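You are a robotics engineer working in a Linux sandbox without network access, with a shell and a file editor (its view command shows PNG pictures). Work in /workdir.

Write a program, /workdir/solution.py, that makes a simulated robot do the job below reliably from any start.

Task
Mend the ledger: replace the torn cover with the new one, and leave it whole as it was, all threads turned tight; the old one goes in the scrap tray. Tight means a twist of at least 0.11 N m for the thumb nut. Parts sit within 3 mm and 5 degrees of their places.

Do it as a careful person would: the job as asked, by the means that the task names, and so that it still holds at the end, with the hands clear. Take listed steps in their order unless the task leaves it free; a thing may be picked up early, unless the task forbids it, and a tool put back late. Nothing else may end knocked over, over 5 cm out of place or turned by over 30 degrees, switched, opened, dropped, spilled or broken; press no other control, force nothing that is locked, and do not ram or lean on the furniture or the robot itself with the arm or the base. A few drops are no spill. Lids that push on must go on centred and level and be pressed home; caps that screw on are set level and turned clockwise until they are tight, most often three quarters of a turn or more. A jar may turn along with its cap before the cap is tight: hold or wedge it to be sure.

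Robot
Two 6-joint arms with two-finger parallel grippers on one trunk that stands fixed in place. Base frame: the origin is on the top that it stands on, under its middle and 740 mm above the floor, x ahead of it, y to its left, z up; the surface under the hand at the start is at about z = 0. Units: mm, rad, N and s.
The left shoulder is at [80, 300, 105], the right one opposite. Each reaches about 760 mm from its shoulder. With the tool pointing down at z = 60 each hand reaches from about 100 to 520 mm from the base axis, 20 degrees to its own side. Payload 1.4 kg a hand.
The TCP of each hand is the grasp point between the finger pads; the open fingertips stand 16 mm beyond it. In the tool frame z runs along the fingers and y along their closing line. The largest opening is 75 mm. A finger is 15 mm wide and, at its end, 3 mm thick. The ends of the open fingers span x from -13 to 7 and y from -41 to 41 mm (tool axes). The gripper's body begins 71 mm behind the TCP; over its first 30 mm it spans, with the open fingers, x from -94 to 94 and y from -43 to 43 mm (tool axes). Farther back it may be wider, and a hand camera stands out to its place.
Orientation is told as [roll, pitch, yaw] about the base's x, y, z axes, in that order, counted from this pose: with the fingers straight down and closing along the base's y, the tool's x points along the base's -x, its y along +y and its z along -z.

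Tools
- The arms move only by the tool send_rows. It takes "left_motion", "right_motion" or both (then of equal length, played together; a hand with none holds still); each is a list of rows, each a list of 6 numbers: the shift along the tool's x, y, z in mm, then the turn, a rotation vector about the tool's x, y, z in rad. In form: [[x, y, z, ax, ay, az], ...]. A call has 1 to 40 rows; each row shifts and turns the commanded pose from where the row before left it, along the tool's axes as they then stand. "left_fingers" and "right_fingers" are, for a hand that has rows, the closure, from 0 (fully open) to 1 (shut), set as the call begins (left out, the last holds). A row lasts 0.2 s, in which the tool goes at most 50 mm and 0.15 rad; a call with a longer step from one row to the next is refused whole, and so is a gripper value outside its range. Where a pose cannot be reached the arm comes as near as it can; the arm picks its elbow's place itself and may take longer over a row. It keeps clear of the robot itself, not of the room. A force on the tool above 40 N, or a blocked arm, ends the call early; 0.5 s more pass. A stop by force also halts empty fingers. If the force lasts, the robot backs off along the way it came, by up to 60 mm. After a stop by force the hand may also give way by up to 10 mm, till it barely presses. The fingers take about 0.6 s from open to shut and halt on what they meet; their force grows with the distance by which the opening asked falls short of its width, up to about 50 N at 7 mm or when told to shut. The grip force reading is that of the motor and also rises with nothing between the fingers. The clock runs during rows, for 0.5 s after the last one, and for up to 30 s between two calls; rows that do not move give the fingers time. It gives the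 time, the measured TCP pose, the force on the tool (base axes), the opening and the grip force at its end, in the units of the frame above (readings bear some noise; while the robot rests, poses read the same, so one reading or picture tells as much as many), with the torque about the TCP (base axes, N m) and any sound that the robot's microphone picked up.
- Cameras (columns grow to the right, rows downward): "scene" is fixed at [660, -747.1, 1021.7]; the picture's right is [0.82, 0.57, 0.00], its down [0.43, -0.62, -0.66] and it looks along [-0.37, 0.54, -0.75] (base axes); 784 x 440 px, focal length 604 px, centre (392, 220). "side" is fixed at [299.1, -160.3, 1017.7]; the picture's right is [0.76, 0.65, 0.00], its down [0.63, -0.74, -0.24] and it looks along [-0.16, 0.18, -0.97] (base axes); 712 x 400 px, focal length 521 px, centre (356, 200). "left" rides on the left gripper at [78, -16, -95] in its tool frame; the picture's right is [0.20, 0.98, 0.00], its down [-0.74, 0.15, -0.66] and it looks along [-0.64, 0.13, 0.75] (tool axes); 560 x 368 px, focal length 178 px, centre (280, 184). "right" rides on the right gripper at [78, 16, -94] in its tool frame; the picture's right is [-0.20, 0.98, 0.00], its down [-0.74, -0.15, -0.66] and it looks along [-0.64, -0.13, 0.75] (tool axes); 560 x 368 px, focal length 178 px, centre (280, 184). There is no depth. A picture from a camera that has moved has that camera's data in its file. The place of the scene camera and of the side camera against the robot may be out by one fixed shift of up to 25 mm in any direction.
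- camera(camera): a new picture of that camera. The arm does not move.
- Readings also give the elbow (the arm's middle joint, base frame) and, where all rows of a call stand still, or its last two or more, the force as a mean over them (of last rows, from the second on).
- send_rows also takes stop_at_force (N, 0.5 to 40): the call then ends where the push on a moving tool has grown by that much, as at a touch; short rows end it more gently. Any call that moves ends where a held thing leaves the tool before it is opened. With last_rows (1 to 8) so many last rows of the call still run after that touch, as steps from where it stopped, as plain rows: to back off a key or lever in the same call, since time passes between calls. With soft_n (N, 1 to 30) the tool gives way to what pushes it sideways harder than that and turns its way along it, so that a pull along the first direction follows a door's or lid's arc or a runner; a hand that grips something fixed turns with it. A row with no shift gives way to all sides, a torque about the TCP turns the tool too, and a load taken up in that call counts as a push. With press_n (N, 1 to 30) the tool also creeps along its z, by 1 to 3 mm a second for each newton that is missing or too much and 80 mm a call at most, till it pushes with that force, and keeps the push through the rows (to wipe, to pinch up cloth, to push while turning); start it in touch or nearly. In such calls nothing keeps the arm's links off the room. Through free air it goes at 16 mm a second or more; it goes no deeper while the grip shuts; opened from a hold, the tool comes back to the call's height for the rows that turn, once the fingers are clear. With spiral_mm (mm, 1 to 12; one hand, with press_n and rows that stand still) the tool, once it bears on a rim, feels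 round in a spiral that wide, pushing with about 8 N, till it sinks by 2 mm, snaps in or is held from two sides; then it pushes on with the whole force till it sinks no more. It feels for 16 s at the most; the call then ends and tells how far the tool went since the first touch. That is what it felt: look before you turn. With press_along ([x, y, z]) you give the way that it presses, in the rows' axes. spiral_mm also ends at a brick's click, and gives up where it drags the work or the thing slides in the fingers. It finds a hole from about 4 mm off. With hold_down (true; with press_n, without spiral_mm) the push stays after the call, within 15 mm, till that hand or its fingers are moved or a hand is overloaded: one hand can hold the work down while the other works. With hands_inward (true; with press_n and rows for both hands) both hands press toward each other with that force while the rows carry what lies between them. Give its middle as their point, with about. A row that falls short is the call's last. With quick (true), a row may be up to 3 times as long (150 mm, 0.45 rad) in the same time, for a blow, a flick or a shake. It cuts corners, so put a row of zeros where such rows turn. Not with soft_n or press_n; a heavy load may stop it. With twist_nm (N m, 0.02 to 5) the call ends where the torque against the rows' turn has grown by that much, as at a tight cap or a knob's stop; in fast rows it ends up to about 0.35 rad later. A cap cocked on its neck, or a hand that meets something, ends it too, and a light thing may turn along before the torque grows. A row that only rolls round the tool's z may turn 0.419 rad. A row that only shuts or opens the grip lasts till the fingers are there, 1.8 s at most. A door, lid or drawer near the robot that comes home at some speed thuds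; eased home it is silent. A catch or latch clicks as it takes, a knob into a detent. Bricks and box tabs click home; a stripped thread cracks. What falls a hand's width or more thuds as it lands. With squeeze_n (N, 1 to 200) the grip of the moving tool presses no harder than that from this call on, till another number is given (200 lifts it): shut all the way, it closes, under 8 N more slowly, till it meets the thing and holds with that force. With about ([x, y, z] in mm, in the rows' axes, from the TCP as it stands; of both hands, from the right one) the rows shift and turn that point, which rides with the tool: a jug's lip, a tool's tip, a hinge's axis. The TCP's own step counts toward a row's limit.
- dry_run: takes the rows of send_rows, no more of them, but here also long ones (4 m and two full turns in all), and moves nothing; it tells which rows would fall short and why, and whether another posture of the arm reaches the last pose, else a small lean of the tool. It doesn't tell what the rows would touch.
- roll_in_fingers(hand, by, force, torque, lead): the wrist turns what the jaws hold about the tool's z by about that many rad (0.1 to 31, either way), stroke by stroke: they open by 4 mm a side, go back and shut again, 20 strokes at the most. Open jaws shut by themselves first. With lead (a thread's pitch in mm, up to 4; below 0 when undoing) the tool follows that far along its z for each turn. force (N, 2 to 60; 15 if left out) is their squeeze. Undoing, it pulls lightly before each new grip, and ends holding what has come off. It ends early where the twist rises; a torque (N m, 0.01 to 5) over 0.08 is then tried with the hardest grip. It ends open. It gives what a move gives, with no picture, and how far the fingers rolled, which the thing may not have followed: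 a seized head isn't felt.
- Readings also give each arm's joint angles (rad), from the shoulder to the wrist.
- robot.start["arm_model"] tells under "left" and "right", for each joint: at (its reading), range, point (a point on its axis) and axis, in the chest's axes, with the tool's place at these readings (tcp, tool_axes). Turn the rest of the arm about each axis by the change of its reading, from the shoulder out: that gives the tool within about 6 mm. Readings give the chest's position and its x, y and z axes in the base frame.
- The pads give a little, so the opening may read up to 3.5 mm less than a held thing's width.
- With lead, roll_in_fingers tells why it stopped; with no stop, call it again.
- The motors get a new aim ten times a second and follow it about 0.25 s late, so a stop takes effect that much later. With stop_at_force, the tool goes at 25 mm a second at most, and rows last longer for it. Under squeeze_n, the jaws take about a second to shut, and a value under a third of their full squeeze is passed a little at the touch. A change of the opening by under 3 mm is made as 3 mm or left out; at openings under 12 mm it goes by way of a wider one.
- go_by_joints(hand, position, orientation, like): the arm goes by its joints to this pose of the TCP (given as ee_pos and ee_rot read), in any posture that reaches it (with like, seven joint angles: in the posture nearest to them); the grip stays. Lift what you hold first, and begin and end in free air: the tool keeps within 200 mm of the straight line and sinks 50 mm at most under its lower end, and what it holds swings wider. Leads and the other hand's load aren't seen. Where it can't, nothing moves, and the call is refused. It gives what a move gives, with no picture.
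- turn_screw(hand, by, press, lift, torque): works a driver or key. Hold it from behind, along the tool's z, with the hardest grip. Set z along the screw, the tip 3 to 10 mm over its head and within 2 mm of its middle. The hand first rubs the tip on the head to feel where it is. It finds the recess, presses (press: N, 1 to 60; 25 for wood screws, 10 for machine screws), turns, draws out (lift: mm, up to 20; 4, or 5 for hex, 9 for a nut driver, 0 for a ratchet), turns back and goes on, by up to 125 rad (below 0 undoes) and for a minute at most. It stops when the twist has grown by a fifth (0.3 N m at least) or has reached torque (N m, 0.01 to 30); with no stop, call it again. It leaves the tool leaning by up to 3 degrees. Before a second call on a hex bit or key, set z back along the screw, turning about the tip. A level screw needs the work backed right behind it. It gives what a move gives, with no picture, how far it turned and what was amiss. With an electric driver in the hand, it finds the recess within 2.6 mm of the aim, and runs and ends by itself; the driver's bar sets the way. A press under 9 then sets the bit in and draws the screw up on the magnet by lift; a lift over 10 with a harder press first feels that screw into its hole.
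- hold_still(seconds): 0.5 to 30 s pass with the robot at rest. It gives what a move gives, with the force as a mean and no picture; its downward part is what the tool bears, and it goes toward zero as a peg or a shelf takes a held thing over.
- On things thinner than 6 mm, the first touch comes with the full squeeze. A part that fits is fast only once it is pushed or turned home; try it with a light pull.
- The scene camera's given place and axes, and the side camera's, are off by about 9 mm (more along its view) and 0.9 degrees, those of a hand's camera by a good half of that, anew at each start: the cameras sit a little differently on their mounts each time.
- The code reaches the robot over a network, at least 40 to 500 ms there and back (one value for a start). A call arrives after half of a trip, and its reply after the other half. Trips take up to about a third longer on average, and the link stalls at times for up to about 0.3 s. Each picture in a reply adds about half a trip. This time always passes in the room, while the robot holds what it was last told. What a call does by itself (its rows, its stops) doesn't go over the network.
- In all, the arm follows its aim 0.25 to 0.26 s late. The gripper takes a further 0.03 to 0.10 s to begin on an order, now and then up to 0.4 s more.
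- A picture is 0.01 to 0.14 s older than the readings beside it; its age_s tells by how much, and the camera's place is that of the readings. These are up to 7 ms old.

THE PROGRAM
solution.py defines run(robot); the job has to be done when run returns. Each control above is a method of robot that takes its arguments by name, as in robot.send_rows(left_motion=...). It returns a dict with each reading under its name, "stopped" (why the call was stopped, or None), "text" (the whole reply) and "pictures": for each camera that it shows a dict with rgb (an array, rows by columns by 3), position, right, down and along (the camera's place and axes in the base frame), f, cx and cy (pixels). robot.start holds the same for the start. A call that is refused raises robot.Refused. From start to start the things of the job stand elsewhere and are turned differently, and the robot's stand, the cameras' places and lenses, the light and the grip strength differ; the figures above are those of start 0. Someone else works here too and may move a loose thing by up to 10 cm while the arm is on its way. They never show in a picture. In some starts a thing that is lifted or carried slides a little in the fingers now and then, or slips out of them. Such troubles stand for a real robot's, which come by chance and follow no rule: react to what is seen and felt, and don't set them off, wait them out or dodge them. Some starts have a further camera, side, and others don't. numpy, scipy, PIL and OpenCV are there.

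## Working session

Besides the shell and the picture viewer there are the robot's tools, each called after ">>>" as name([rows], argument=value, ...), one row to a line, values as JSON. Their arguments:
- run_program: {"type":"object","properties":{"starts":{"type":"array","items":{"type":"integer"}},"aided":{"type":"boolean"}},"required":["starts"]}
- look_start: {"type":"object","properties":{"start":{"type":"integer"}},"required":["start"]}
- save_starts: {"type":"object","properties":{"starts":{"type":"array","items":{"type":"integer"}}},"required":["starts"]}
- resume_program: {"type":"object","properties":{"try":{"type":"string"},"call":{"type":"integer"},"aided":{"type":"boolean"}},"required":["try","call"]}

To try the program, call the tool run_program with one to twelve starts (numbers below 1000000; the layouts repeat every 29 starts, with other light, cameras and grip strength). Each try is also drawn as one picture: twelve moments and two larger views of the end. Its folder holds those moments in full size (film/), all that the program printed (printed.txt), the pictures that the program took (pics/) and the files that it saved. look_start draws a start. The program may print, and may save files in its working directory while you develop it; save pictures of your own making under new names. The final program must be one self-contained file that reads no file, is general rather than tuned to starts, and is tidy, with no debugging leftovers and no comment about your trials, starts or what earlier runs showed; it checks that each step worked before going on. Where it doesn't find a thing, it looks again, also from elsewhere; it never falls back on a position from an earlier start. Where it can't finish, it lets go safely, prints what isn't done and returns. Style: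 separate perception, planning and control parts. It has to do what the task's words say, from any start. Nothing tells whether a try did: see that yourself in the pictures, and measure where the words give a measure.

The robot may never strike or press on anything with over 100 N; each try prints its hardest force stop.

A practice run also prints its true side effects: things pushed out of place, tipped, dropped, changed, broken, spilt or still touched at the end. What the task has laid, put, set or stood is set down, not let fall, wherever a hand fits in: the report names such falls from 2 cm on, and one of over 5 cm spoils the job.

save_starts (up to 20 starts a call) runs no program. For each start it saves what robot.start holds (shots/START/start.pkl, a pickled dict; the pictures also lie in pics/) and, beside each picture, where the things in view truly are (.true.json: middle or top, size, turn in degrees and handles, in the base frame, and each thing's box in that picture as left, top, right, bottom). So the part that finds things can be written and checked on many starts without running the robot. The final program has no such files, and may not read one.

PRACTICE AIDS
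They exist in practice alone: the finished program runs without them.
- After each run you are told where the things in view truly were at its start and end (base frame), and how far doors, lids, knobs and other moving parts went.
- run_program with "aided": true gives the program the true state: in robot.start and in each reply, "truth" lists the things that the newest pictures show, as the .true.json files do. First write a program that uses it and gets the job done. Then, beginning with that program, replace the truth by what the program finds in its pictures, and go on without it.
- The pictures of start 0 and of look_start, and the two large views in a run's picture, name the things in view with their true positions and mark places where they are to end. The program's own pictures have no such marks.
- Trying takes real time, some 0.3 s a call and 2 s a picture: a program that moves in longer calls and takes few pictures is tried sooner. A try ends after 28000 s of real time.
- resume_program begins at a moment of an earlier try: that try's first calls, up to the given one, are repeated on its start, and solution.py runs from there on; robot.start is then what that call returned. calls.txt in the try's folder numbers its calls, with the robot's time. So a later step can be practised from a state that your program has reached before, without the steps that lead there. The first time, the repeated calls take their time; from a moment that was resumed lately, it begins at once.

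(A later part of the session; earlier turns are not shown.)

```bash
cd /workdir; awk '/STEP fit_new_cover/{f=1} f' runs/042_start123/trace.txt | cut -c1-230 | head -70
```

```text
166 STEP fit_new_cover at call 166
166 == fit_new_cover t=478
166 == find t=478 ledger
166   reset [1.4 -0.3 3.5 | -0.1 0.4 0.0]
169 sight l ledger True  (345.6 47.9 0.0 y108.9 t0.0) 126/1.00 <350 47 0 y109 t0>
169 == bring_cover t=483 new cover
169 plan ('right', '90', '(170.0 -120.0 0.0 y36.0 t0.0)', False) 3.5s
172 sight r new cover True  (291.1 -220.5 0.0 y-123.9 t0.0) 199/1.00 <297 -221 0 y-124 t0>
174 sight r new cover True  (291.3 -221.4 0.0 y-123.9 t0.0) 202/1.00 <297 -221 0 y-124 t0>
176 sight r new cover True  (290.8 -221.9 0.0 y-124.1 t0.0) 222/1.00 <297 -221 0 y-124 t0>
178 sight r new cover True  (292.3 -220.9 0.0 y-124.0 t0.0) 193/0.99 <297 -221 0 y-124 t0>
180 sight r new cover True  (291.7 -220.1 0.0 y-123.9 t0.0) 183/0.99 <297 -221 0 y-124 t0>
180 plan ('right', '90', '(170.0 -120.0 0.0 y36.0 t0.0)', False) 3.7s
180 == close_in t=511 right new cover
181   send r {'opening': 46.0} (253.7 -277.8 81.6 y-33.0 t0.5) lag [-1.8 0.1 0.4 | 0.3 0.0 -0.7] F [1.34 0.5  0.38] M [0.01 0.02 0.03] w 46.1 
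183 sight r new cover True  (292.5 -220.6 0.0 y-123.9 t0.0) 161/0.98 <297 -221 0 y-124 t0>
185 sight r new cover True  (292.5 -220.6 0.0 y-123.8 t0.0) 132/0.95 <297 -221 0 y-124 t0>
189   settled [1.2 -0.5 1.1 | -0.0 0.2 -0.1]
191   send r {'opening': 0} (254.6 -277.8 19.4 y-33.9 t0.2) lag [-1.2 0.4 -0.3 | -0.2 -0.3 -0.2] F [ 0.36 -0.55  0.83] M [0.05 0.   0.02] w 25.6 
191 == carry t=529 right
193 held new cover [-0.7 -0.2 0.3 | -0.1 -0.1 -0.0] <295 -220 8 y-124 t1>
193   settled [1.8 -0.6 0.2 | 0.6 0.7 -0.1]
196 held new cover [0.0 -0.1 0.1 | 0.0 0.1 -0.1] <173 -123 8 y36 t0>
196 == set_down t=544 right 40
197   settled [0.5 0.0 -0.1 | -0.4 -0.1 -0.1]
198   send r {'stop_at_force': 4} (226.4 -78.9 20.3 y126.1 t0.4) lag [2.1 1.1 -0.2 | -0.3 -0.2 -0.0] F [ 0.4 -0.3 -0.5] M [-0.11  0.02 -0.02] w 25.6 STOP row 6 (right hand): the force on the tool changed by as much as 
199   send r {'opening': 40} (226.9 -78.9 20.5 y126.1 t0.3) lag [2.2 0.8 -0.4 | -0.2 -0.1 -0.0] F [0.77 0.41 0.37] M [0.03 0.03 0.02] w 39.4 
201 sight r new cover True  (170.7 -120.8 0.0 y35.9 t0.0) 158/0.97 <174 -121 0 y36 t0>
201 plan None 0.2s
201 == slide_cover t=551 new cover
201   reset [1.0 3.2 2.5 | -0.6 0.1 0.1]
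203 == close_in t=558 left new cover
204   send l {'opening': 46.0} (184.6 -109.9 83.6 y-114.1 t0.1) lag [1.9 0.2 -1.2 | 0.0 -0.1 -0.7] F [-1.18  4.59 -1.6 ] M [-0.02 -0.01  0.01] w 45.5 
206 sight l new cover True  (172.3 -119.0 0.0 y36.0 t0.0) 182/0.99 <174 -121 0 y36 t0>
208 sight l new cover True  (172.4 -118.9 0.0 y36.1 t0.0) 162/0.99 <174 -121 0 y36 t0>
212   settled [0.4 0.2 -1.6 | -0.2 -0.0 0.1]
214   send l {'stop_at_force': 4} (183.9 -109.9 19.3 y-115.0 t0.3) lag [2.8 1.2 0.0 | 0.2 0.1 -0.2] F [-0.5 -0.7 -0.7] M [-0.02 -0.01 -0.03] w 45.5 STOP row 2 (left hand): the force on the tool changed by as much as w
216 sight l new cover True  (171.2 -119.1 0.0 y35.9 t0.0) 154/0.99 <174 -121 0 y36 t0>
218 sight l new cover True  (171.4 -119.9 0.0 y35.9 t0.0) 144/0.99 <174 -121 0 y36 t0>
220 sight l new cover True  (171.6 -120.6 0.0 y36.0 t0.0) 138/0.98 <174 -122 0 y36 t0>
222 sight l new cover True  (171.7 -121.7 0.0 y36.0 t0.0) 147/0.99 <174 -123 0 y36 t0>
224 sight l new cover True  (171.8 -122.8 0.0 y36.0 t0.0) 148/0.97 <174 -124 0 y36 t0>
226 sight l new cover True  (172.2 -124.2 0.0 y36.1 t0.0) 152/1.00 <175 -126 0 y36 t0>
226 !! trouble the left arm does not reach [ 202. -167.   10.]
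226 == clear_hands t=588
227   send l {'opening': 45.5} (195.9 -160.1 19.2 y-114.9 t0.8) lag [5.6 -2.4 -6.3 | 0.7 0.9 -0.4] F [-0.34  0.01  2.27] M [ 0.07  0.04 -0.04] w 45.5 
227 STEP fit_new_cover at call 227
227 == find t=589 new cover
227 !! trouble the left hand has no clear way to [280. 358. 162.]
227 == clear_hands t=589
228   send l {'opening': 45.5} (195.9 -160.1 19.2 y-114.9 t0.8) lag [5.6 -2.4 -6.3 | 0.7 0.9 -0.4] F [-0.08  0.03  2.3 ] M [0.07 0.05 0.  ] w 45.5 
228 STEP fit_new_cover at call 228
228 == find t=591 new cover
228 !! trouble the left hand has no clear way to [280. 358. 162.]
228 == clear_hands t=591
229   send l {'opening': 45.5} (195.9 -160.1 19.2 y-114.9 t0.8) lag [5.6 -2.4 -6.3 | 0.7 0.9 -0.4] F [-0.36  0.02  2.51] M [ 0.07  0.04 -0.03] w 45.5 
229 STEP fit_new_cover at call 229
229 == find t=593 new cover
229 !! trouble the left hand has no clear way to [280. 358. 162.]
229 == clear_hands t=593
230   send l {'opening': 45.5} (195.9 -160.1 19.2 y-114.9 t0.8) lag [5.6 -2.4 -6.3 | 0.7 0.9 -0.4] F [-0.29  0.05  2.34] M [0.07 0.07 0.  ] w 45.5 
230 STEP fit_new_cover at call 230
230 == find t=595 new cover
230 !! trouble the left hand has no clear way to [280. 358. 162.]
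230 == clear_hands t=595
231   send l {'opening': 45.5} (195.9 -160.1 19.2 y-114.9 t0.8) lag [5.6 -2.4 -6.3 | 0.7 0.9 -0.4] F [-0.3   0.37  2.25] M [0.1  0.06 0.01] w 45.5 
231 STEP fit_new_cover at call 231
231 == find t=597 new cover
231 !! trouble the left hand has no clear way to [280. 358. 162.]
231 == clear_hands t=597
```

```bash
cd /workdir && awk '/STEP scrap_torn_cover/{f=1} f' runs/042_start139/trace.txt | cut -c1-230 | head -64
```

```text
141 STEP scrap_torn_cover at call 141
141 == scrap_torn_cover t=463
141 == find t=463 scrap tray
142   reset [0.6 -0.7 3.3 | 0.1 -0.0 -0.8]
145 sight l scrap tray True  (254.7 245.9 0.0 y89.6 t0.0) 69/1.00 <255 245 0 y90 t0>
145 == bring_cover t=470 torn cover
145 plan ('left', '-90', '(254.7 241.9 4.0 y89.6 t0.0)', True) 0.2s
145 == close_in t=470 left torn cover
146   send l {'opening': 46.0} (213.1 58.5 84.0 y-20.5 t0.3) lag [2.4 1.7 -1.8 | -0.1 0.3 0.2] F [-0.83  1.23 -0.03] M [ 0.    0.01 -0.04] w 46.0 
148 sight l torn cover True  (191.6 -8.6 27.0 y70.1 t0.0) 138/0.91 <192 -10 27 y70 t0>
150 sight l torn cover True  (191.9 -8.7 27.0 y70.2 t0.0) 118/0.83 118/0.83 19/0.22 22/0.16 24/0.18 49/0.64 49/0.64 17/0.18 32/0.31 <192 -10 27 y70 t0>
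151   settled [0.8 -0.1 0.5 | 0.2 -0.2 0.0]
153   send l {'opening': 0} (214.9 56.2 46.7 y-19.7 t0.2) lag [0.1 -1.2 -4.2 | 0.4 -0.3 0.1] F [-0.68  0.44  1.78] M [ 0.06 -0.04 -0.01] w 25.5 
153 == carry t=484 left
155 held torn cover [-0.1 -0.4 -0.3 | -0.2 0.0 -0.0] <192 -9 52 y70 t1>
156   settled [0.9 0.3 -1.4 | -0.1 0.0 0.1]
158 held torn cover [-0.1 0.1 0.2 | 0.1 -0.3 0.0] <244 200 42 y90 t1>
158 sight l scrap tray True  (254.7 246.1 0.0 y89.7 t0.0) 24/1.00 <255 245 0 y90 t0>
159 == set_down t=497 left 36
160   send l {'stop_at_force': 9} (258.2 312.1 36.0 y-0.3 t0.9) lag [-1.3 0.7 -0.5 | -0.5 -0.1 0.2] F [0.5 0.4 0.1] M [ 0.09  0.02 -0.05] w 25.5 
161   settled [0.1 -0.3 1.0 | -0.0 0.0 0.2]
162   send l {'stop_at_force': 4} (255.0 310.8 24.1 y-0.3 t0.5) lag [-2.1 0.5 -0.0 | -0.2 -0.2 0.4] F [1.  0.1 0.5] M [ 0.03  0.12 -0.02] w 25.5 STOP row 6 (left hand): the force on the tool changed by as much as w
163   send l {'opening': 36} (253.7 310.6 24.0 y-0.1 t0.6) lag [-0.7 0.1 -0.1 | -0.2 0.1 0.2] F [ 0.04  0.13 -0.08] M [-0.02 -0.02 -0.02] w 36.4 
165 sight l torn cover False   111/0.77 111/0.77 111/0.77 24/0.16 28/0.23 
165 !! trouble the torn cover does not lie as it was put
165 == clear_hands t=508
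166   send l {'opening': 42} (251.8 310.6 77.9 y-0.1 t1.1) lag [0.5 0.6 3.4 | -0.3 0.4 0.3] F [-0.71 -0.04 -0.81] M [ 0.   -0.03 -0.03] w 42.4 
166 STEP scrap_torn_cover at call 166
166 == find t=510 torn cover
166   reset [0.5 0.6 3.4 | -0.3 0.4 0.3]
169 sight l torn cover False   93/0.64 47/0.32 28/0.34 27/0.19 35/0.24 57/0.27 74/0.35 40/0.18 54/0.24 
171 sight l torn cover True  (255.4 245.4 -3.6 y88.2 t3.7) 137/0.78 138/0.78 138/0.78 63/0.39 57/0.36 <255 241 4 y90 t0>
171 STEP scrap_torn_cover at call 171
171 == scrap_torn_cover t=519
171 == find t=519 scrap tray
173 sight l scrap tray True  (254.4 245.7 0.0 y89.6 t0.0) 66/1.00 <255 245 0 y90 t0>
173 == bring_cover t=524 torn cover
173 plan ('left', '-90', '(254.3 241.7 4.0 y89.6 t0.0)', True) 0.1s
173 == close_in t=524 left torn cover
174   send l {'opening': 46.0} (255.1 311.5 82.2 y-2.2 t3.3) lag [1.3 -1.5 -0.5 | 0.3 0.2 0.2] F [ 1.41 -0.35  0.54] M [-0.03  0.03  0.02] w 46.5 
176 sight l torn cover True  (255.0 241.8 4.0 y89.7 t0.3) 111/0.79 21/0.20 27/0.21 23/0.24 28/0.30 <255 241 4 y90 t0>
179 sight l torn cover True  (255.2 241.5 4.2 y89.6 t0.6) 110/0.79 20/0.21 26/0.25 20/0.22 19/0.25 <255 241 4 y90 t0>
183   settled [0.8 0.1 0.6 | 0.1 0.0 -0.1]
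185   send l {'stop_at_force': 4} (256.6 311.3 23.9 y-0.3 t0.9) lag [-0.9 -0.7 -0.2 | 0.3 -0.1 0.0] F [-0.5 -0.2  1.3] M [-0.02 -0.01 -0.02] w 46.5 STOP row 1 (left hand): the force on the tool changed by as much as w
186   send l {'opening': 0} (256.6 311.2 24.0 y-0.2 t0.9) lag [-0.9 -0.9 -0.3 | 0.3 -0.1 -0.1] F [ 0.2  -0.31  0.2 ] M [ 0.05  0.01 -0.05] w 25.5 
186 == carry t=545 left
188 held torn cover [0.5 0.2 0.2 | 0.1 -0.4 -0.1] <254 242 36 y90 t1>
188   settled [0.8 1.4 1.2 | -0.4 0.3 0.1]
190 held torn cover [0.0 0.1 0.1 | -0.1 0.1 -0.0] <242 203 35 y90 t0>
190 sight l scrap tray True  (254.4 245.7 0.0 y89.6 t0.0) 23/1.00 <255 245 0 y90 t0>
191 == set_down t=554 left 36
192   send l {'stop_at_force': 9} (255.9 311.1 32.7 y-0.2 t0.8) lag [-0.1 1.0 -0.9 | -0.3 -0.4 -0.0] F [ 1.7  0.  -0.2] M [0.06 0.04 0.  ] w 25.5 
193   settled [-0.2 0.9 0.3 | -0.2 -0.1 0.1]
194   send l {'stop_at_force': 4} (256.9 310.7 24.0 y-0.3 t0.8) lag [-1.1 0.4 0.0 | -0.0 -0.5 0.2] F [ 0.  -0.2 -0.4] M [0.   0.01 0.01] w 25.5 STOP row 6 (left hand): the force on the tool changed by as much as w
195   send l {'opening': 36} (255.8 310.5 23.8 y-0.3 t0.7) lag [0.1 0.1 0.3 | 0.0 -0.2 0.2] F [-0.89 -0.15 -0.14] M [ 0.01  0.01 -0.01] w 36.4 
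197 sight l torn cover False   109/0.76 109/0.76 109/0.76 24/0.16 18/0.13 
197 !! trouble the torn cover does not lie as it was put
197 == clear_hands t=563
198   send l {'opening': 42} (255.5 310.5 79.2 y-0.3 t0.7) lag [0.4 0.7 1.8 | -0.2 0.2 -0.0] F [-0.86 -0.15 -1.18] M [-0.04 -0.01 -0.01] w 42.4 
198 STEP scrap_torn_cover at call 198
198 == find t=566 torn cover
198   reset [0.4 0.7 1.8 | -0.2 0.2 -0.0]
201 sight l torn cover True  (254.1 242.2 5.2 y89.4 t0.9) 122/0.79 49/0.45 30/0.26 19/0.19 34/0.24 43/0.22 44/0.23 50/0.31 23/0.18 <255 241 4 y90 t0>
201 STEP scrap_torn_cover at call 201
```

```bash
cd /workdir && wc -l src/*.py dev/*.py && cat dev/mk.sh && cat src/j_task.py
```

```text
    99 src/a_geometry.py
    87 src/b_kinematics.py
   261 src/c_things.py
   220 src/d_edges.py
   124 src/e_search.py
   130 src/f_calibration.py
   254 src/g_world.py
   412 src/h_planning.py
   316 src/i_control.py
   536 src/j_task.py
    49 dev/armfit.py
    61 dev/base0.py
    25 dev/dbg.py
    20 dev/dbg2.py
    12 dev/dbg3.py
   104 dev/debug.py
    24 dev/e1.py
    28 dev/e2.py
    23 dev/e3.py
    18 dev/e4.py
    23 dev/e5.py
    27 dev/e6.py
     6 dev/ed.py
    23 dev/exp.py
    11 dev/exp1.py
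    21 dev/fing.py
    24 dev/fing2.py
    38 dev/fing3.py
    26 dev/fing4.py
   104 dev/fit0.py
    26 dev/fitall.py
    17 dev/forces.py
    12 dev/frames.py
    28 dev/fric.py
    37 dev/geom.py
    23 dev/holes.py
  1808 dev/last_full.py
     9 dev/layouts.py
    11 dev/led.py
    58 dev/lib.py
    15 dev/mont.py
    13 dev/nudges.py
    31 dev/ov.py
    45 dev/plan_all.py
    41 dev/plan_moved.py
    29 dev/plan_nuts.py
    13 dev/q1.py
    16 dev/q10.py
     8 dev/q11.py
    33 dev/q12.py
    17 dev/q13.py
    12 dev/q14.py
    20 dev/q15.py
    22 dev/q16.py
    23 dev/q17.py
     9 dev/q18.py
     9 dev/q19.py
    16 dev/q2.py
    18 dev/q20.py
    13 dev/q21.py
    22 dev/q22.py
    21 dev/q23.py
     4 dev/q3.py
    34 dev/q30.py
    27 dev/q31.py
    10 dev/q32.py
    26 dev/q33.py
    19 dev/q4.py
    19 dev/q5.py
     8 dev/q6.py
    11 dev/q7.py
    12 dev/q8.py
    16 dev/q9.py
     5 dev/raw.py
    16 dev/replay.py
    10 dev/res.py
    30 dev/shape.py
    20 dev/shifts.py
    17 dev/show.py
     8 dev/show2.py
    25 dev/t1.py
    14 dev/t10.py
    19 dev/t11.py
    20 dev/t2.py
    24 dev/t3.py
    31 dev/t3b.py
    31 dev/t3c.py
    19 dev/t4.py
    15 dev/t5.py
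    18 dev/t6.py
    21 dev/t7.py
    31 dev/t8.py
    19 dev/t9.py
    16 dev/terr.py
    37 dev/tex.py
    10 dev/tr.py
    43 dev/tray_t.py
    16 dev/tray_u.py
    17 dev/unused.py
   125 dev/x0.py
    16 dev/z1.py
    15 dev/z2.py
     7 dev/z3.py
    22 dev/z4.py
    16 dev/z5.py
  6500 total
#!/bin/bash
cd /workdir; cat src/*.py "$@" > solution.py; python3 -m py_compile solution.py


# =====================================================================================
# The job
# =====================================================================================

class Hands:
    """The two arms with their cameras: going somewhere, finding a thing, carrying it."""

    def __init__(self, robot):
        self.robot = robot
        chains = {side: Chain(robot.start, side) for side in ("left", "right")}
        self.calibration = Calibration(robot.start, chains)
        self.world = World(self.calibration)
        self.arms = {side: Arm(robot, side, self.world) for side in chains}
        self.reaches = [arm.reach for arm in self.arms.values()]
        self.is_surveyed = False
        self.practised = set()

    def survey(self):
        """Maps the table, finds the big things, and learns from them where the hands truly are."""
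        world, views = self.world, []
        for side in self.arms:
            fingers = fit_outline(fingers_outline(side), Picture(self.robot.start["pictures"][side]),
                                  inverse(self.calibration.mount(side)), (4.5, 2.7, 4.5) + (0.005,) * 3)
            if fingers.share > 0.6:
                self.calibration.add(side, None, fingers)
        for arm in self.arms.values():
            for pose in survey_poses(arm.reach):
                self.travel(arm, pose)
                views.append(arm.view())
                for cover in (world.torn, world.new):
                    world.sight(views[-1], cover)
            self.park(arm)
        for view in views:
            world.note_table(view)
            if view.side == "left" or world.tray.pose is None:
                world.sight(view, world.tray)
        for thing in (world.torn, world.new, world.tray):
            if thing.pose is None:
                self.find(thing)
        for side in self.arms:      # a landmark that both have seen makes the two arms agree
            if not self.calibration.has_seen(side, world.torn.landmark):
                self.inspect(world.torn, world.torn.pose[:3, 3], [side], views=2)
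        self.is_surveyed = True

    def use(self, side):
        """The arm of this side, once the other one is out of its way."""
        for arm in self.arms.values():
            if arm.side != side:
                self.park(arm)
        return self.arms[side]

    def park(self, arm):
        if not arm.is_parked:
            self.travel(arm, arm.reach.home)
            arm.is_parked = True

    def rise(self, arm, z=HOVER):
        angles = highest_over(arm.reach, arm.pose, z) if arm.pose[2, 3] < z - 6 else None
        if angles is not None:
            arm.glide([self.calibration.tool(arm.side, angles)], stride=10)

    def travel(self, arm, goal, opening=None):
        self.rise(arm)
        if arm.was_stopped and arm.pose[2, 3] > 65:
            arm.reset_command()
        poses = route(arm.reach, arm.angles, goal, self.world.terrain(), max(arm.opening, opening or 0))
        if poses is None:
            raise Trouble(f"the {arm.side} hand has no clear way to {goal[:3, 3].round()}")
        arm.trim = np.zeros(6)
        arm.glide(poses, stride=35, opening=opening)

    def look(self, arm, thing):
        view = arm.view()
        is_seen = self.world.sight(view, thing)
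        self.world.note_table(view)
        return is_seen

    def inspect(self, thing, point, sides=None, views=1):
        """Goes to look at a place till the thing has been seen so many times."""
        seen = 0
        nearest = min(self.reaches, key=lambda reach: np.linalg.norm(reach.chain.foot - point))
        for side in sides or [nearest.side]:
            arm = self.use(side)
            for tries, pose in enumerate(viewing_poses(arm.reach, point, self.world.terrain())):
                try:
                    self.travel(arm, pose)
                except Trouble:
                    continue
                seen += self.look(arm, thing)
                if seen >= views or tries - seen >= 1:
                    break
        return seen > 0

    def find(self, thing):
        """Looks where the thing was, then where the fixed cameras show its colour, then everywhere."""
        if thing.pose is not None and self.inspect(thing, thing.pose[:3, 3]):
            return
        for arm in self.arms.values():
            self.park(arm)
        for camera in self.robot.start["pictures"].keys() & {"scene", "side"}:
            picture = Picture(self.robot.camera(camera=camera)["pictures"][camera])
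            for place in rough_places(picture, thing, thing.level, count=3):
                if self.world.terrain().is_open(place[:3, 3]) and self.inspect(thing, place[:3, 3]):
                    return
        for side in self.arms:
            arm = self.use(side)
            for pose in survey_poses(arm.reach):
                self.travel(arm, pose)
                if self.look(arm, thing):
                    self.inspect(thing, thing.pose[:3, 3])
                    return
        raise Trouble(f"the {thing.name} is nowhere to be seen")

    def practise(self, side, cover):
        """Before an arm first touches anything, it looks at a cover from several sides."""
        if side not in self.practised:
            if not self.inspect(cover, apply(cover.pose, (30, 0, 0)), [side], views=5):
                self.find(cover)
            self.practised.add(side)

    def close_in(self, arm, thing, grip_for, opening):
        """Brings the open fingers round a thing, looking on the way whether it is still there."""
        def check(leeway):
            aim, view = grip_for(), arm.view()
            is_there = self.world.sight(view, thing) or self.world.is_hidden(view, thing)
            if not is_there or distance(aim, grip_for()) > leeway:
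                raise Trouble(f"the {thing.name} is not where it was")
            return distance(aim, grip_for())

        self.travel(arm, hover_over(arm.reach, grip_for()), opening)
        if arm.pose[2, 3] > grip_for()[2, 3] + 34:
            arm.glide([shift(z=26) @ grip_for()], stride=12)
        if check(25) > 3:
            arm.glide([shift(z=22) @ grip_for()], stride=10)
        arm.glide([shift(z=7) @ grip_for()], stride=6)
        if not thing.is_on_side:        # the hand's shadow now hides a lying nut's bright band
            check(4)
        arm.settle(shift(z=3.5) @ grip_for(), 1.0, 4)
        arm.follow([grip_for()], stride=2, rest=1)
        if arm.pose[2, 3] > grip_for()[2, 3] + 2:
            arm.feel(shift(z=-2) @ grip_for(), 4)

    def pick(self, arm, thing, grip_for, opening, squeeze):
        self.close_in(arm, thing, grip_for, opening)
        if not arm.shut(squeeze):
            raise Trouble(f"the fingers did not close on the {thing.name}")
        if thing in self.world.nuts and not thing.is_on_side:
            thing.pose = flat_pose(*thing.pose[:3, 3], tool_yaw(arm.pose))
        hold = inverse(arm.pose) @ thing.pose
        if thing in self.world.nuts:
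            hold[1, 3] = 0
        elif not thing.astray:
            thing.refuge = thing.pose @ shift(-26 if thing.on_ledger else 0)
        arm.take(thing, hold)

    def carry(self, arm, goal):
        """Lifts the held thing and takes it low over the table to above the goal."""
        def path():
            for least_ease in (Reach.STRICT, Reach.LENIENT, 2 * Reach.LENIENT):
                poses = carry_path(arm.reach, arm.held, arm.hold, start, goal, terrain, least_ease)
                if poses is not None:
                    return poses
            raise Trouble(f"there is no way to carry the {arm.held.name}")

        start, terrain = arm.pose @ arm.hold, self.world.terrain()
        start = flattened(start, start[2, 3])
        arm.trim = np.zeros(6)
        arm.glide([shift(z=3) @ path()[0]], stride=4)
        arm.check_hold()
        poses = path()
        arm.settle(poses[0], 2.5, 2)
        arm.glide(poses, stride=20)
        return arm.check_hold()

    def approach(self, arm, target, place_for):
        """Carries the held thing to a place by its target, and finds the target anew from there."""
        for _ in range(3):
            before = target.pose
            if not self.world.sight(self.carry(arm, place_for()), target, arm.held not in self.world.nuts):
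                break
            if distance(before, target.pose) < 20:
                return
        raise Trouble(f"the {target.name} is not where it was")

    def set_down(self, arm, goal, opening):
        """Lowers the held thing till it bears on what is at the goal's height, and leaves it there."""
        tool = goal @ inverse(arm.hold)
        if arm.pose[2, 3] > tool[2, 3] + 16 and arm.feel(shift(z=8) @ tool, 9, stride=5):
            raise Trouble(f"something is in the way of the {arm.held.name}")
        arm.settle(shift(z=6) @ tool, 2.0, 3)
        for _ in range(2):
            arm.feel(shift(z=-5) @ tool, 4)
            if arm.pose[2, 3] < tool[2, 3] + 2:
                break
        thing = arm.let_go()
        thing.level = goal[2, 3]
        thing.pose = flattened(thing.pose, thing.level)
        arm.open(opening)
        self.rise(arm)
        if not self.look(arm, thing):
            thing.astray = True
            raise Trouble(f"the {thing.name} does not lie as it was put")

    def put_aside(self, arm, taker=None):
        """Puts a held cover back, or a held nut where the taker's hand can get it or roll it over."""
        def suits(pose):
            if thing.is_upright:
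                return next(nut_grips((taker or arm).reach, pose, terrain, 0.12), None) is not None
            return any(plan_tipping(reach, pose, thing.is_on_side, terrain, 5) for reach in self.reaches)

        world, thing, terrain = self.world, arm.held, self.world.terrain()
        goal = thing.refuge
        if thing in world.nuts:
            goal = nut_rest(arm.reach, thing, arm.hold, arm.pose @ arm.hold, terrain,
                            world.new.pose[:2, 3], suits)
        if goal is None:
            raise Trouble(f"there is no room for the {thing.name}")
        self.carry(arm, goal)
        self.set_down(arm, goal, 42)

    def clear_hands(self):
        """Leaves both hands empty, open and lifted; what one holds is first set down."""
        for arm in self.arms.values():
            if arm.held is not None:
                try:
                    self.put_aside(arm)
                except Trouble as trouble:
                    print(trouble)
            if arm.held is not None:
                arm.feel(shift(z=-(arm.pose @ arm.hold)[2, 3] - 4) @ arm.pose, 6)
                arm.let_go(astray=True)
            if not arm.is_parked:
                arm.open(max(42, arm.opening))
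                self.rise(arm)
        for thing in self.world.placed():
            if thing.astray:
                self.world.note_fall(thing)


class Job(Hands):
    """Mending the ledger. Each step starts from what is known now, so it can be tried again."""

    def __init__(self, robot):
        super().__init__(robot)
        self.tight, self.crossed = set(), set()     # posts
        self.false_starts = Counter()
        self.is_checked = False

    def turner_at(self, post):
        sweep = plan_sweep(self.reaches, self.world.cover, post, self.world.terrain())
        if sweep is None:
            raise Trouble("no hand has room to turn the nut")
        if sweep.side not in self.practised:
            self.practise(sweep.side, self.world.cover)
            return self.turner_at(post)
        return NutTurner(self.use(sweep.side), post, sweep)

    def reach_round_nut(self, post):
        """Puts the open fingers round the nut on this post."""
        turner = self.turner_at(post)
        self.close_in(turner.arm, self.world.cover, lambda: turner.grip(turner.sweep.view), NUT_OPENING)
        turner.arm.trim = np.zeros(6)
        if turner.look() is None and not turner.arm.shut(turner.SQUEEZE):
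            nut = self.world.nuts[post]
            nut.pose, nut.astray = shift(*self.world.post_place(post)), True
            self.world.note_nut(post, None)
            raise Trouble("the nut is not on its post")
        return turner

    def take_nut_off(self, post):
        turner = self.reach_round_nut(post)
        turner.undo()
        self.crossed.discard(post)
        self.put_aside(turner.arm)

    def pick_nut(self, nut, arms):
        """Picks a loose nut up with the first of these arms that can; gives that arm."""
        terrain = self.world.terrain(nut)
        grounds, eases = (terrain, terrain.tight()), (0.05, Reach.LENIENT)
        for ground, least_ease, arm in itertools.product(grounds, eases, arms):
            grips = nut_grips(arm.reach, nut.pose, ground, least_ease, nut.is_on_side)
            for grip in sorted(grips, key=lambda grip: -min(finger_room(grip, terrain), 8)):
                if can_get_to(arm.reach, grip, self.world.terrain()):
                    self.practise(arm.side, self.world.new)
                    if ground is not terrain:
                        self.inspect(nut, nut.pose[:3, 3], [arm.side])
                    self.pick(self.use(arm.side), nut, lambda: down_pose(
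                        nut.pose[:3, 3] + (0, 0, NUT_GRIP), tool_yaw(grip)), NUT_OPENING, 30)
                    return arm
        raise Trouble("no hand can take the thumb nut")

    def recover_nut(self, post):
        """Takes a nut that has fallen to a good place on the table, and turns it the right way up."""
        world, nut = self.world, self.world.nuts[post]
        if nut.is_upright and np.linalg.norm(nut.pose[:2, 3] - world.post_place(post)[:2]) < 6:
            nut.pose, nut.astray = None, False
            return world.note_nut(post, NUT_FREE)
        for arm in [] if nut.astray else self.arms.values():
            tipping = plan_tipping(arm.reach, nut.pose, nut.is_on_side, world.terrain(nut).tight(), 2)
            if tipping is not None:
                self.practise(arm.side, world.new)
                return self.tip_nut(self.use(arm.side), nut, *tipping)
        self.put_aside(self.pick_nut(nut, self.arms.values()))

    def tip_nut(self, arm, nut, yaw, first_pitch, last_pitch):
        """Turns a nut in the fingers' tips till it falls onto its side, or from there onto its hole."""
        def grip(height, pitch):
            return pitched_grip(nut.pose[:3, 3] + (0, 0, height), yaw, pitch)

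        way = yaw if last_pitch > first_pitch else yaw + np.pi
        middle = NUT_RADIUS if nut.is_on_side else NUT_HEIGHT / 2
        self.close_in(arm, nut, lambda: grip(middle, first_pitch), NUT_OPENING)
        if nut.is_on_side and heading(way) @ nut.pose[:3, 0] < 0:
            raise Trouble("the thumb nut has its hole on the other side")
        nut.astray = True
        if not arm.shut(20):
            raise Trouble("the fingers did not close on the thumb nut")
        arm.glide([grip(20, pitch) for pitch in np.linspace(first_pitch, last_pitch, 10)], stride=5)
        arm.settle(grip(NUT_RADIUS + 3.5, last_pitch), 1.2, 4)
        arm.feel(grip(NUT_RADIUS - 1, last_pitch), 3)
        arm.open(30)
        arm.trim = np.zeros(6)
        arm.glide([grip(45, pitch) for pitch in np.linspace(last_pitch, 0, 6)], stride=8, opening=NUT_OPENING)
        nut.pose, nut.astray = flat_pose(*nut.pose[:3, 3], way) @ shift(5), False
        dress_nut(nut, not nut.is_on_side)
        self.rise(arm)
        if not self.look(arm, nut):
            nut.astray = True
            raise Trouble("the thumb nut did not fall as it should")

    def slide_cover(self, cover):
        """Presses the fingertips on a cover whose bar no hand can take, and slides it into the open."""
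        move = plan_slide(self.reaches, cover, self.world.terrain(cover))
        if move is None:
            raise Trouble(f"no hand can bring the {cover.name} to its place")
        self.practise(move.side, cover)
        arm = self.use(move.side)
        self.close_in(arm, cover, lambda: cover.pose @ move.grip, BAR_OPENING)
        start, cover.landmark = cover.pose, None
        length = distance(start, move.goal)
        way = (move.goal - start)[:3, 3] / length
        for lead in np.arange(0, 1.6 * length + 25, 10):    # the soft joints leave the tool far behind
            depth = min(5 + lead / 15, 9)
            arm.follow([shift(*lead * way - (0, 0, depth)) @ start @ move.grip], stride=3, rest=2)
            self.world.sight(arm.view(), cover, loaded=True)
            if (cover.pose - start)[:3, 3] @ way > length - 4:
                break
        arm.glide([down_pose(arm.pose[:3, 3] + (0, 0, 25), tool_yaw(arm.pose))], stride=5)
        self.rise(arm)
        if not self.look(arm, cover) or distance(cover.pose, start) < 8:
            raise Trouble(f"the {cover.name} did not slide as it should")

    def bring_cover(self, cover, goals):
        """Picks the cover up with a hand that can take it to one of the goals; gives that arm and move.

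        If need be, it is first slid out of a corner, or set down within this hand's reach.
        """
        for _ in range(6):
            move = plan_cover_move(self.reaches, cover, goals, self.world.terrain(cover))
            if move is None:
                self.slide_cover(cover)
                continue
            if move.side not in self.practised:
                self.practise(move.side, cover)
                continue
            arm = self.use(move.side)
            self.pick(arm, cover, lambda: cover.pose @ move.grip, BAR_OPENING, 45)
            dress_cover(cover)
            if move.is_last:
                return arm, move
            self.carry(arm, move.goal)
            self.set_down(arm, move.goal, 40)
        raise Trouble(f"the {cover.name} gets no nearer to its place")

    def scrap_torn_cover(self):
        world = self.world

        def goals():
            return [world.tray.pose @ flat_pose(0, 0, TRAY_FLOOR, turn) @ shift(x=-4) for turn in (0, np.pi)]

        def goal():
            return min(goals(), key=lambda goal: abs(wrap(yaw_of(goal) - yaw_of(move.goal))))

        self.find(world.tray)
        arm, move = self.bring_cover(world.torn, goals())
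        self.approach(arm, world.tray, lambda: peek_pose(arm.held, goal(), move.grip, world.terrain()))
        arm.glide([flattened(goal(), TRAY_HEIGHT + CLEARANCE) @ inverse(arm.hold)], stride=12)
        self.set_down(arm, goal(), 36)
        if not world.is_scrapped():
            raise Trouble("the torn cover does not lie in the tray")

    def fit_new_cover(self):
        world, cover = self.world, self.world.new

        def goal():
            return flattened(world.ledger.pose, PAGES_HEIGHT)

        self.find(world.ledger)
        arm, move = self.bring_cover(cover, [goal()])
        for _ in range(3):
            self.approach(arm, world.ledger, lambda: peek_pose(arm.held, goal(), move.grip, world.terrain()))
            if self.seat_cover(arm):
                break
        else:
            raise Trouble("the new cover does not go onto the posts")
        arm.let_go().pose = goal()
        world.note_on_ledger(cover)
        arm.open(40)
        self.rise(arm)
        if not (self.look(arm, cover) or self.inspect(cover, cover.pose[:3, 3], [arm.side])):
            dress_cover(cover)
            cover.astray = True
            raise Trouble("the new cover does not lie flat on the pages")

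    def seat_cover(self, arm):
        """Lowers the held cover and rubs it home over the posts; tells whether it got there."""
        def tool_at(z, x=0.0, y=0.0, turn=0.0):
            return (flattened(self.world.ledger.pose, z) @ flat_pose(BAR_MIDDLE + x, y, 0, turn)
                    @ shift(-BAR_MIDDLE) @ inverse(hold))

        hold = arm.hold
        arm.glide([tool_at(POST_HEIGHT + 10), tool_at(POST_HEIGHT + 6)], stride=8)
        arm.check_hold()
        hold, centre = arm.hold, np.zeros(3)
        arm.settle(tool_at(POST_HEIGHT + 3), 0.5, 8)
        arm.follow([tool_at(POST_HEIGHT - 10)], stride=1.5, rest=1)
        for count in range(12):
            cover = inverse(self.world.ledger.pose) @ arm.pose @ arm.hold
            holes = apply(cover, POSTS)
            if holes[:, 2].max() > POST_HEIGHT - 2.5:
                if count >= 5:
                    break
                centre -= 0.7 * np.r_[(holes - POSTS).mean(0)[:2], yaw_of(cover)]
            is_home = holes[:, 2].max() < PAGES_HEIGHT + 2.5
            strokes = centre + rubbing_strokes(count) * (0.4 if is_home else 1.0)
            arm.follow([tool_at(holes[:, 2].mean() - 11, *stroke) for stroke in strokes], stride=2.8, rest=1)
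            if is_home:
                return True
            arm.check_hold()
        return False

    def put_nut_on(self, post):
        world, turner = self.world, self.turner_at(post)
        arm, yaw = turner.arm, turner.sweep.view
        arms = sorted(self.arms.values(), key=lambda other: other is not arm)
        picker = self.pick_nut(world.nuts[post], arms)
        if picker is not arm:
            return self.put_aside(picker, taker=arm)
        self.approach(arm, world.new, lambda: flat_pose(*world.post_place(post)[:2], POST_HEIGHT + 16, yaw))
        if not turner.start_thread(self.false_starts[post]):
            self.false_starts[post] += 1
            raise Trouble("the nut does not take on its thread")
        self.tighten_nut(post, turner)

    def tighten_nut(self, post, turner=None):
        turner = turner or self.reach_round_nut(post)
        is_seated = turner.tighten()
        (self.tight if is_seated else self.crossed).add(post)
        self.rise(turner.arm)
        if not is_seated:
            raise Trouble("the nut has jammed above its seat")

    def check_work(self):
        for thing in (self.world.tray, self.world.torn, self.world.new):
            self.find(thing)
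        self.is_checked = self.world.is_scrapped()

    def next_step(self):
        """The step that is due, its arguments and the things that it relies on; None at the end."""
        world = self.world
        if not self.is_surveyed:
            return self.survey, (), []
        for post, nut in enumerate(world.nuts):
            if nut.astray or not nut.is_upright:
                return self.recover_nut, (post,), [nut]
        for post, height in enumerate(world.nut_heights):
            if height is not None and (world.torn.on_ledger or post in self.crossed):
                return self.take_nut_off, (post,), [world.cover]
        if not world.is_scrapped():
            return self.scrap_torn_cover, (), [world.torn]
        if not world.new.on_ledger:
            return self.fit_new_cover, (), [world.new]
        for post, height in enumerate(world.nut_heights):
            if height is None:
                return self.put_nut_on, (post,), [world.new, world.nuts[post]]
            if post not in self.tight:
                return self.tighten_nut, (post,), [world.new]
        return None if self.is_checked else (self.check_work, (), [])

    def left_undone(self):
        world = self.world
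        parts = (("the torn cover is not in the scrap tray", world.is_scrapped()),
                 ("the new cover is not on the ledger", world.new.on_ledger),
                 ("the thumb nuts are not both tight on the new cover", len(self.tight) == len(POSTS)))
        return [part for part, is_done in parts if not is_done]

    def mend(self):
        """Does step after step. After a trouble it clears the hands and finds the things anew."""
        attempts, is_in_doubt = Counter(), False
        while max(attempts.values(), default=0) < 9:
            name = "clear_hands"
            try:
                if is_in_doubt:
                    self.clear_hands()
                if self.next_step() is None:
                    break
                step, arguments, things = self.next_step()
                name = step.__name__, arguments
                if is_in_doubt:
                    for thing in things:
                        self.find(thing)
                    is_in_doubt = False
                    continue
                step(*arguments)
            except Exception as trouble:
                print(trouble if isinstance(trouble, Trouble) else repr(trouble))
                is_in_doubt = True
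            attempts[name] += 1

    def finish(self):
        try:
            self.clear_hands()
            for arm in self.arms.values():
                self.park(arm)
        except Trouble as trouble:
            print(trouble)
        undone = self.left_undone()
        print("Not done: " + "; ".join(undone) if undone else "The ledger is mended.")


def run(robot):
    job = Job(robot)
    job.mend()
    job.finish()
```

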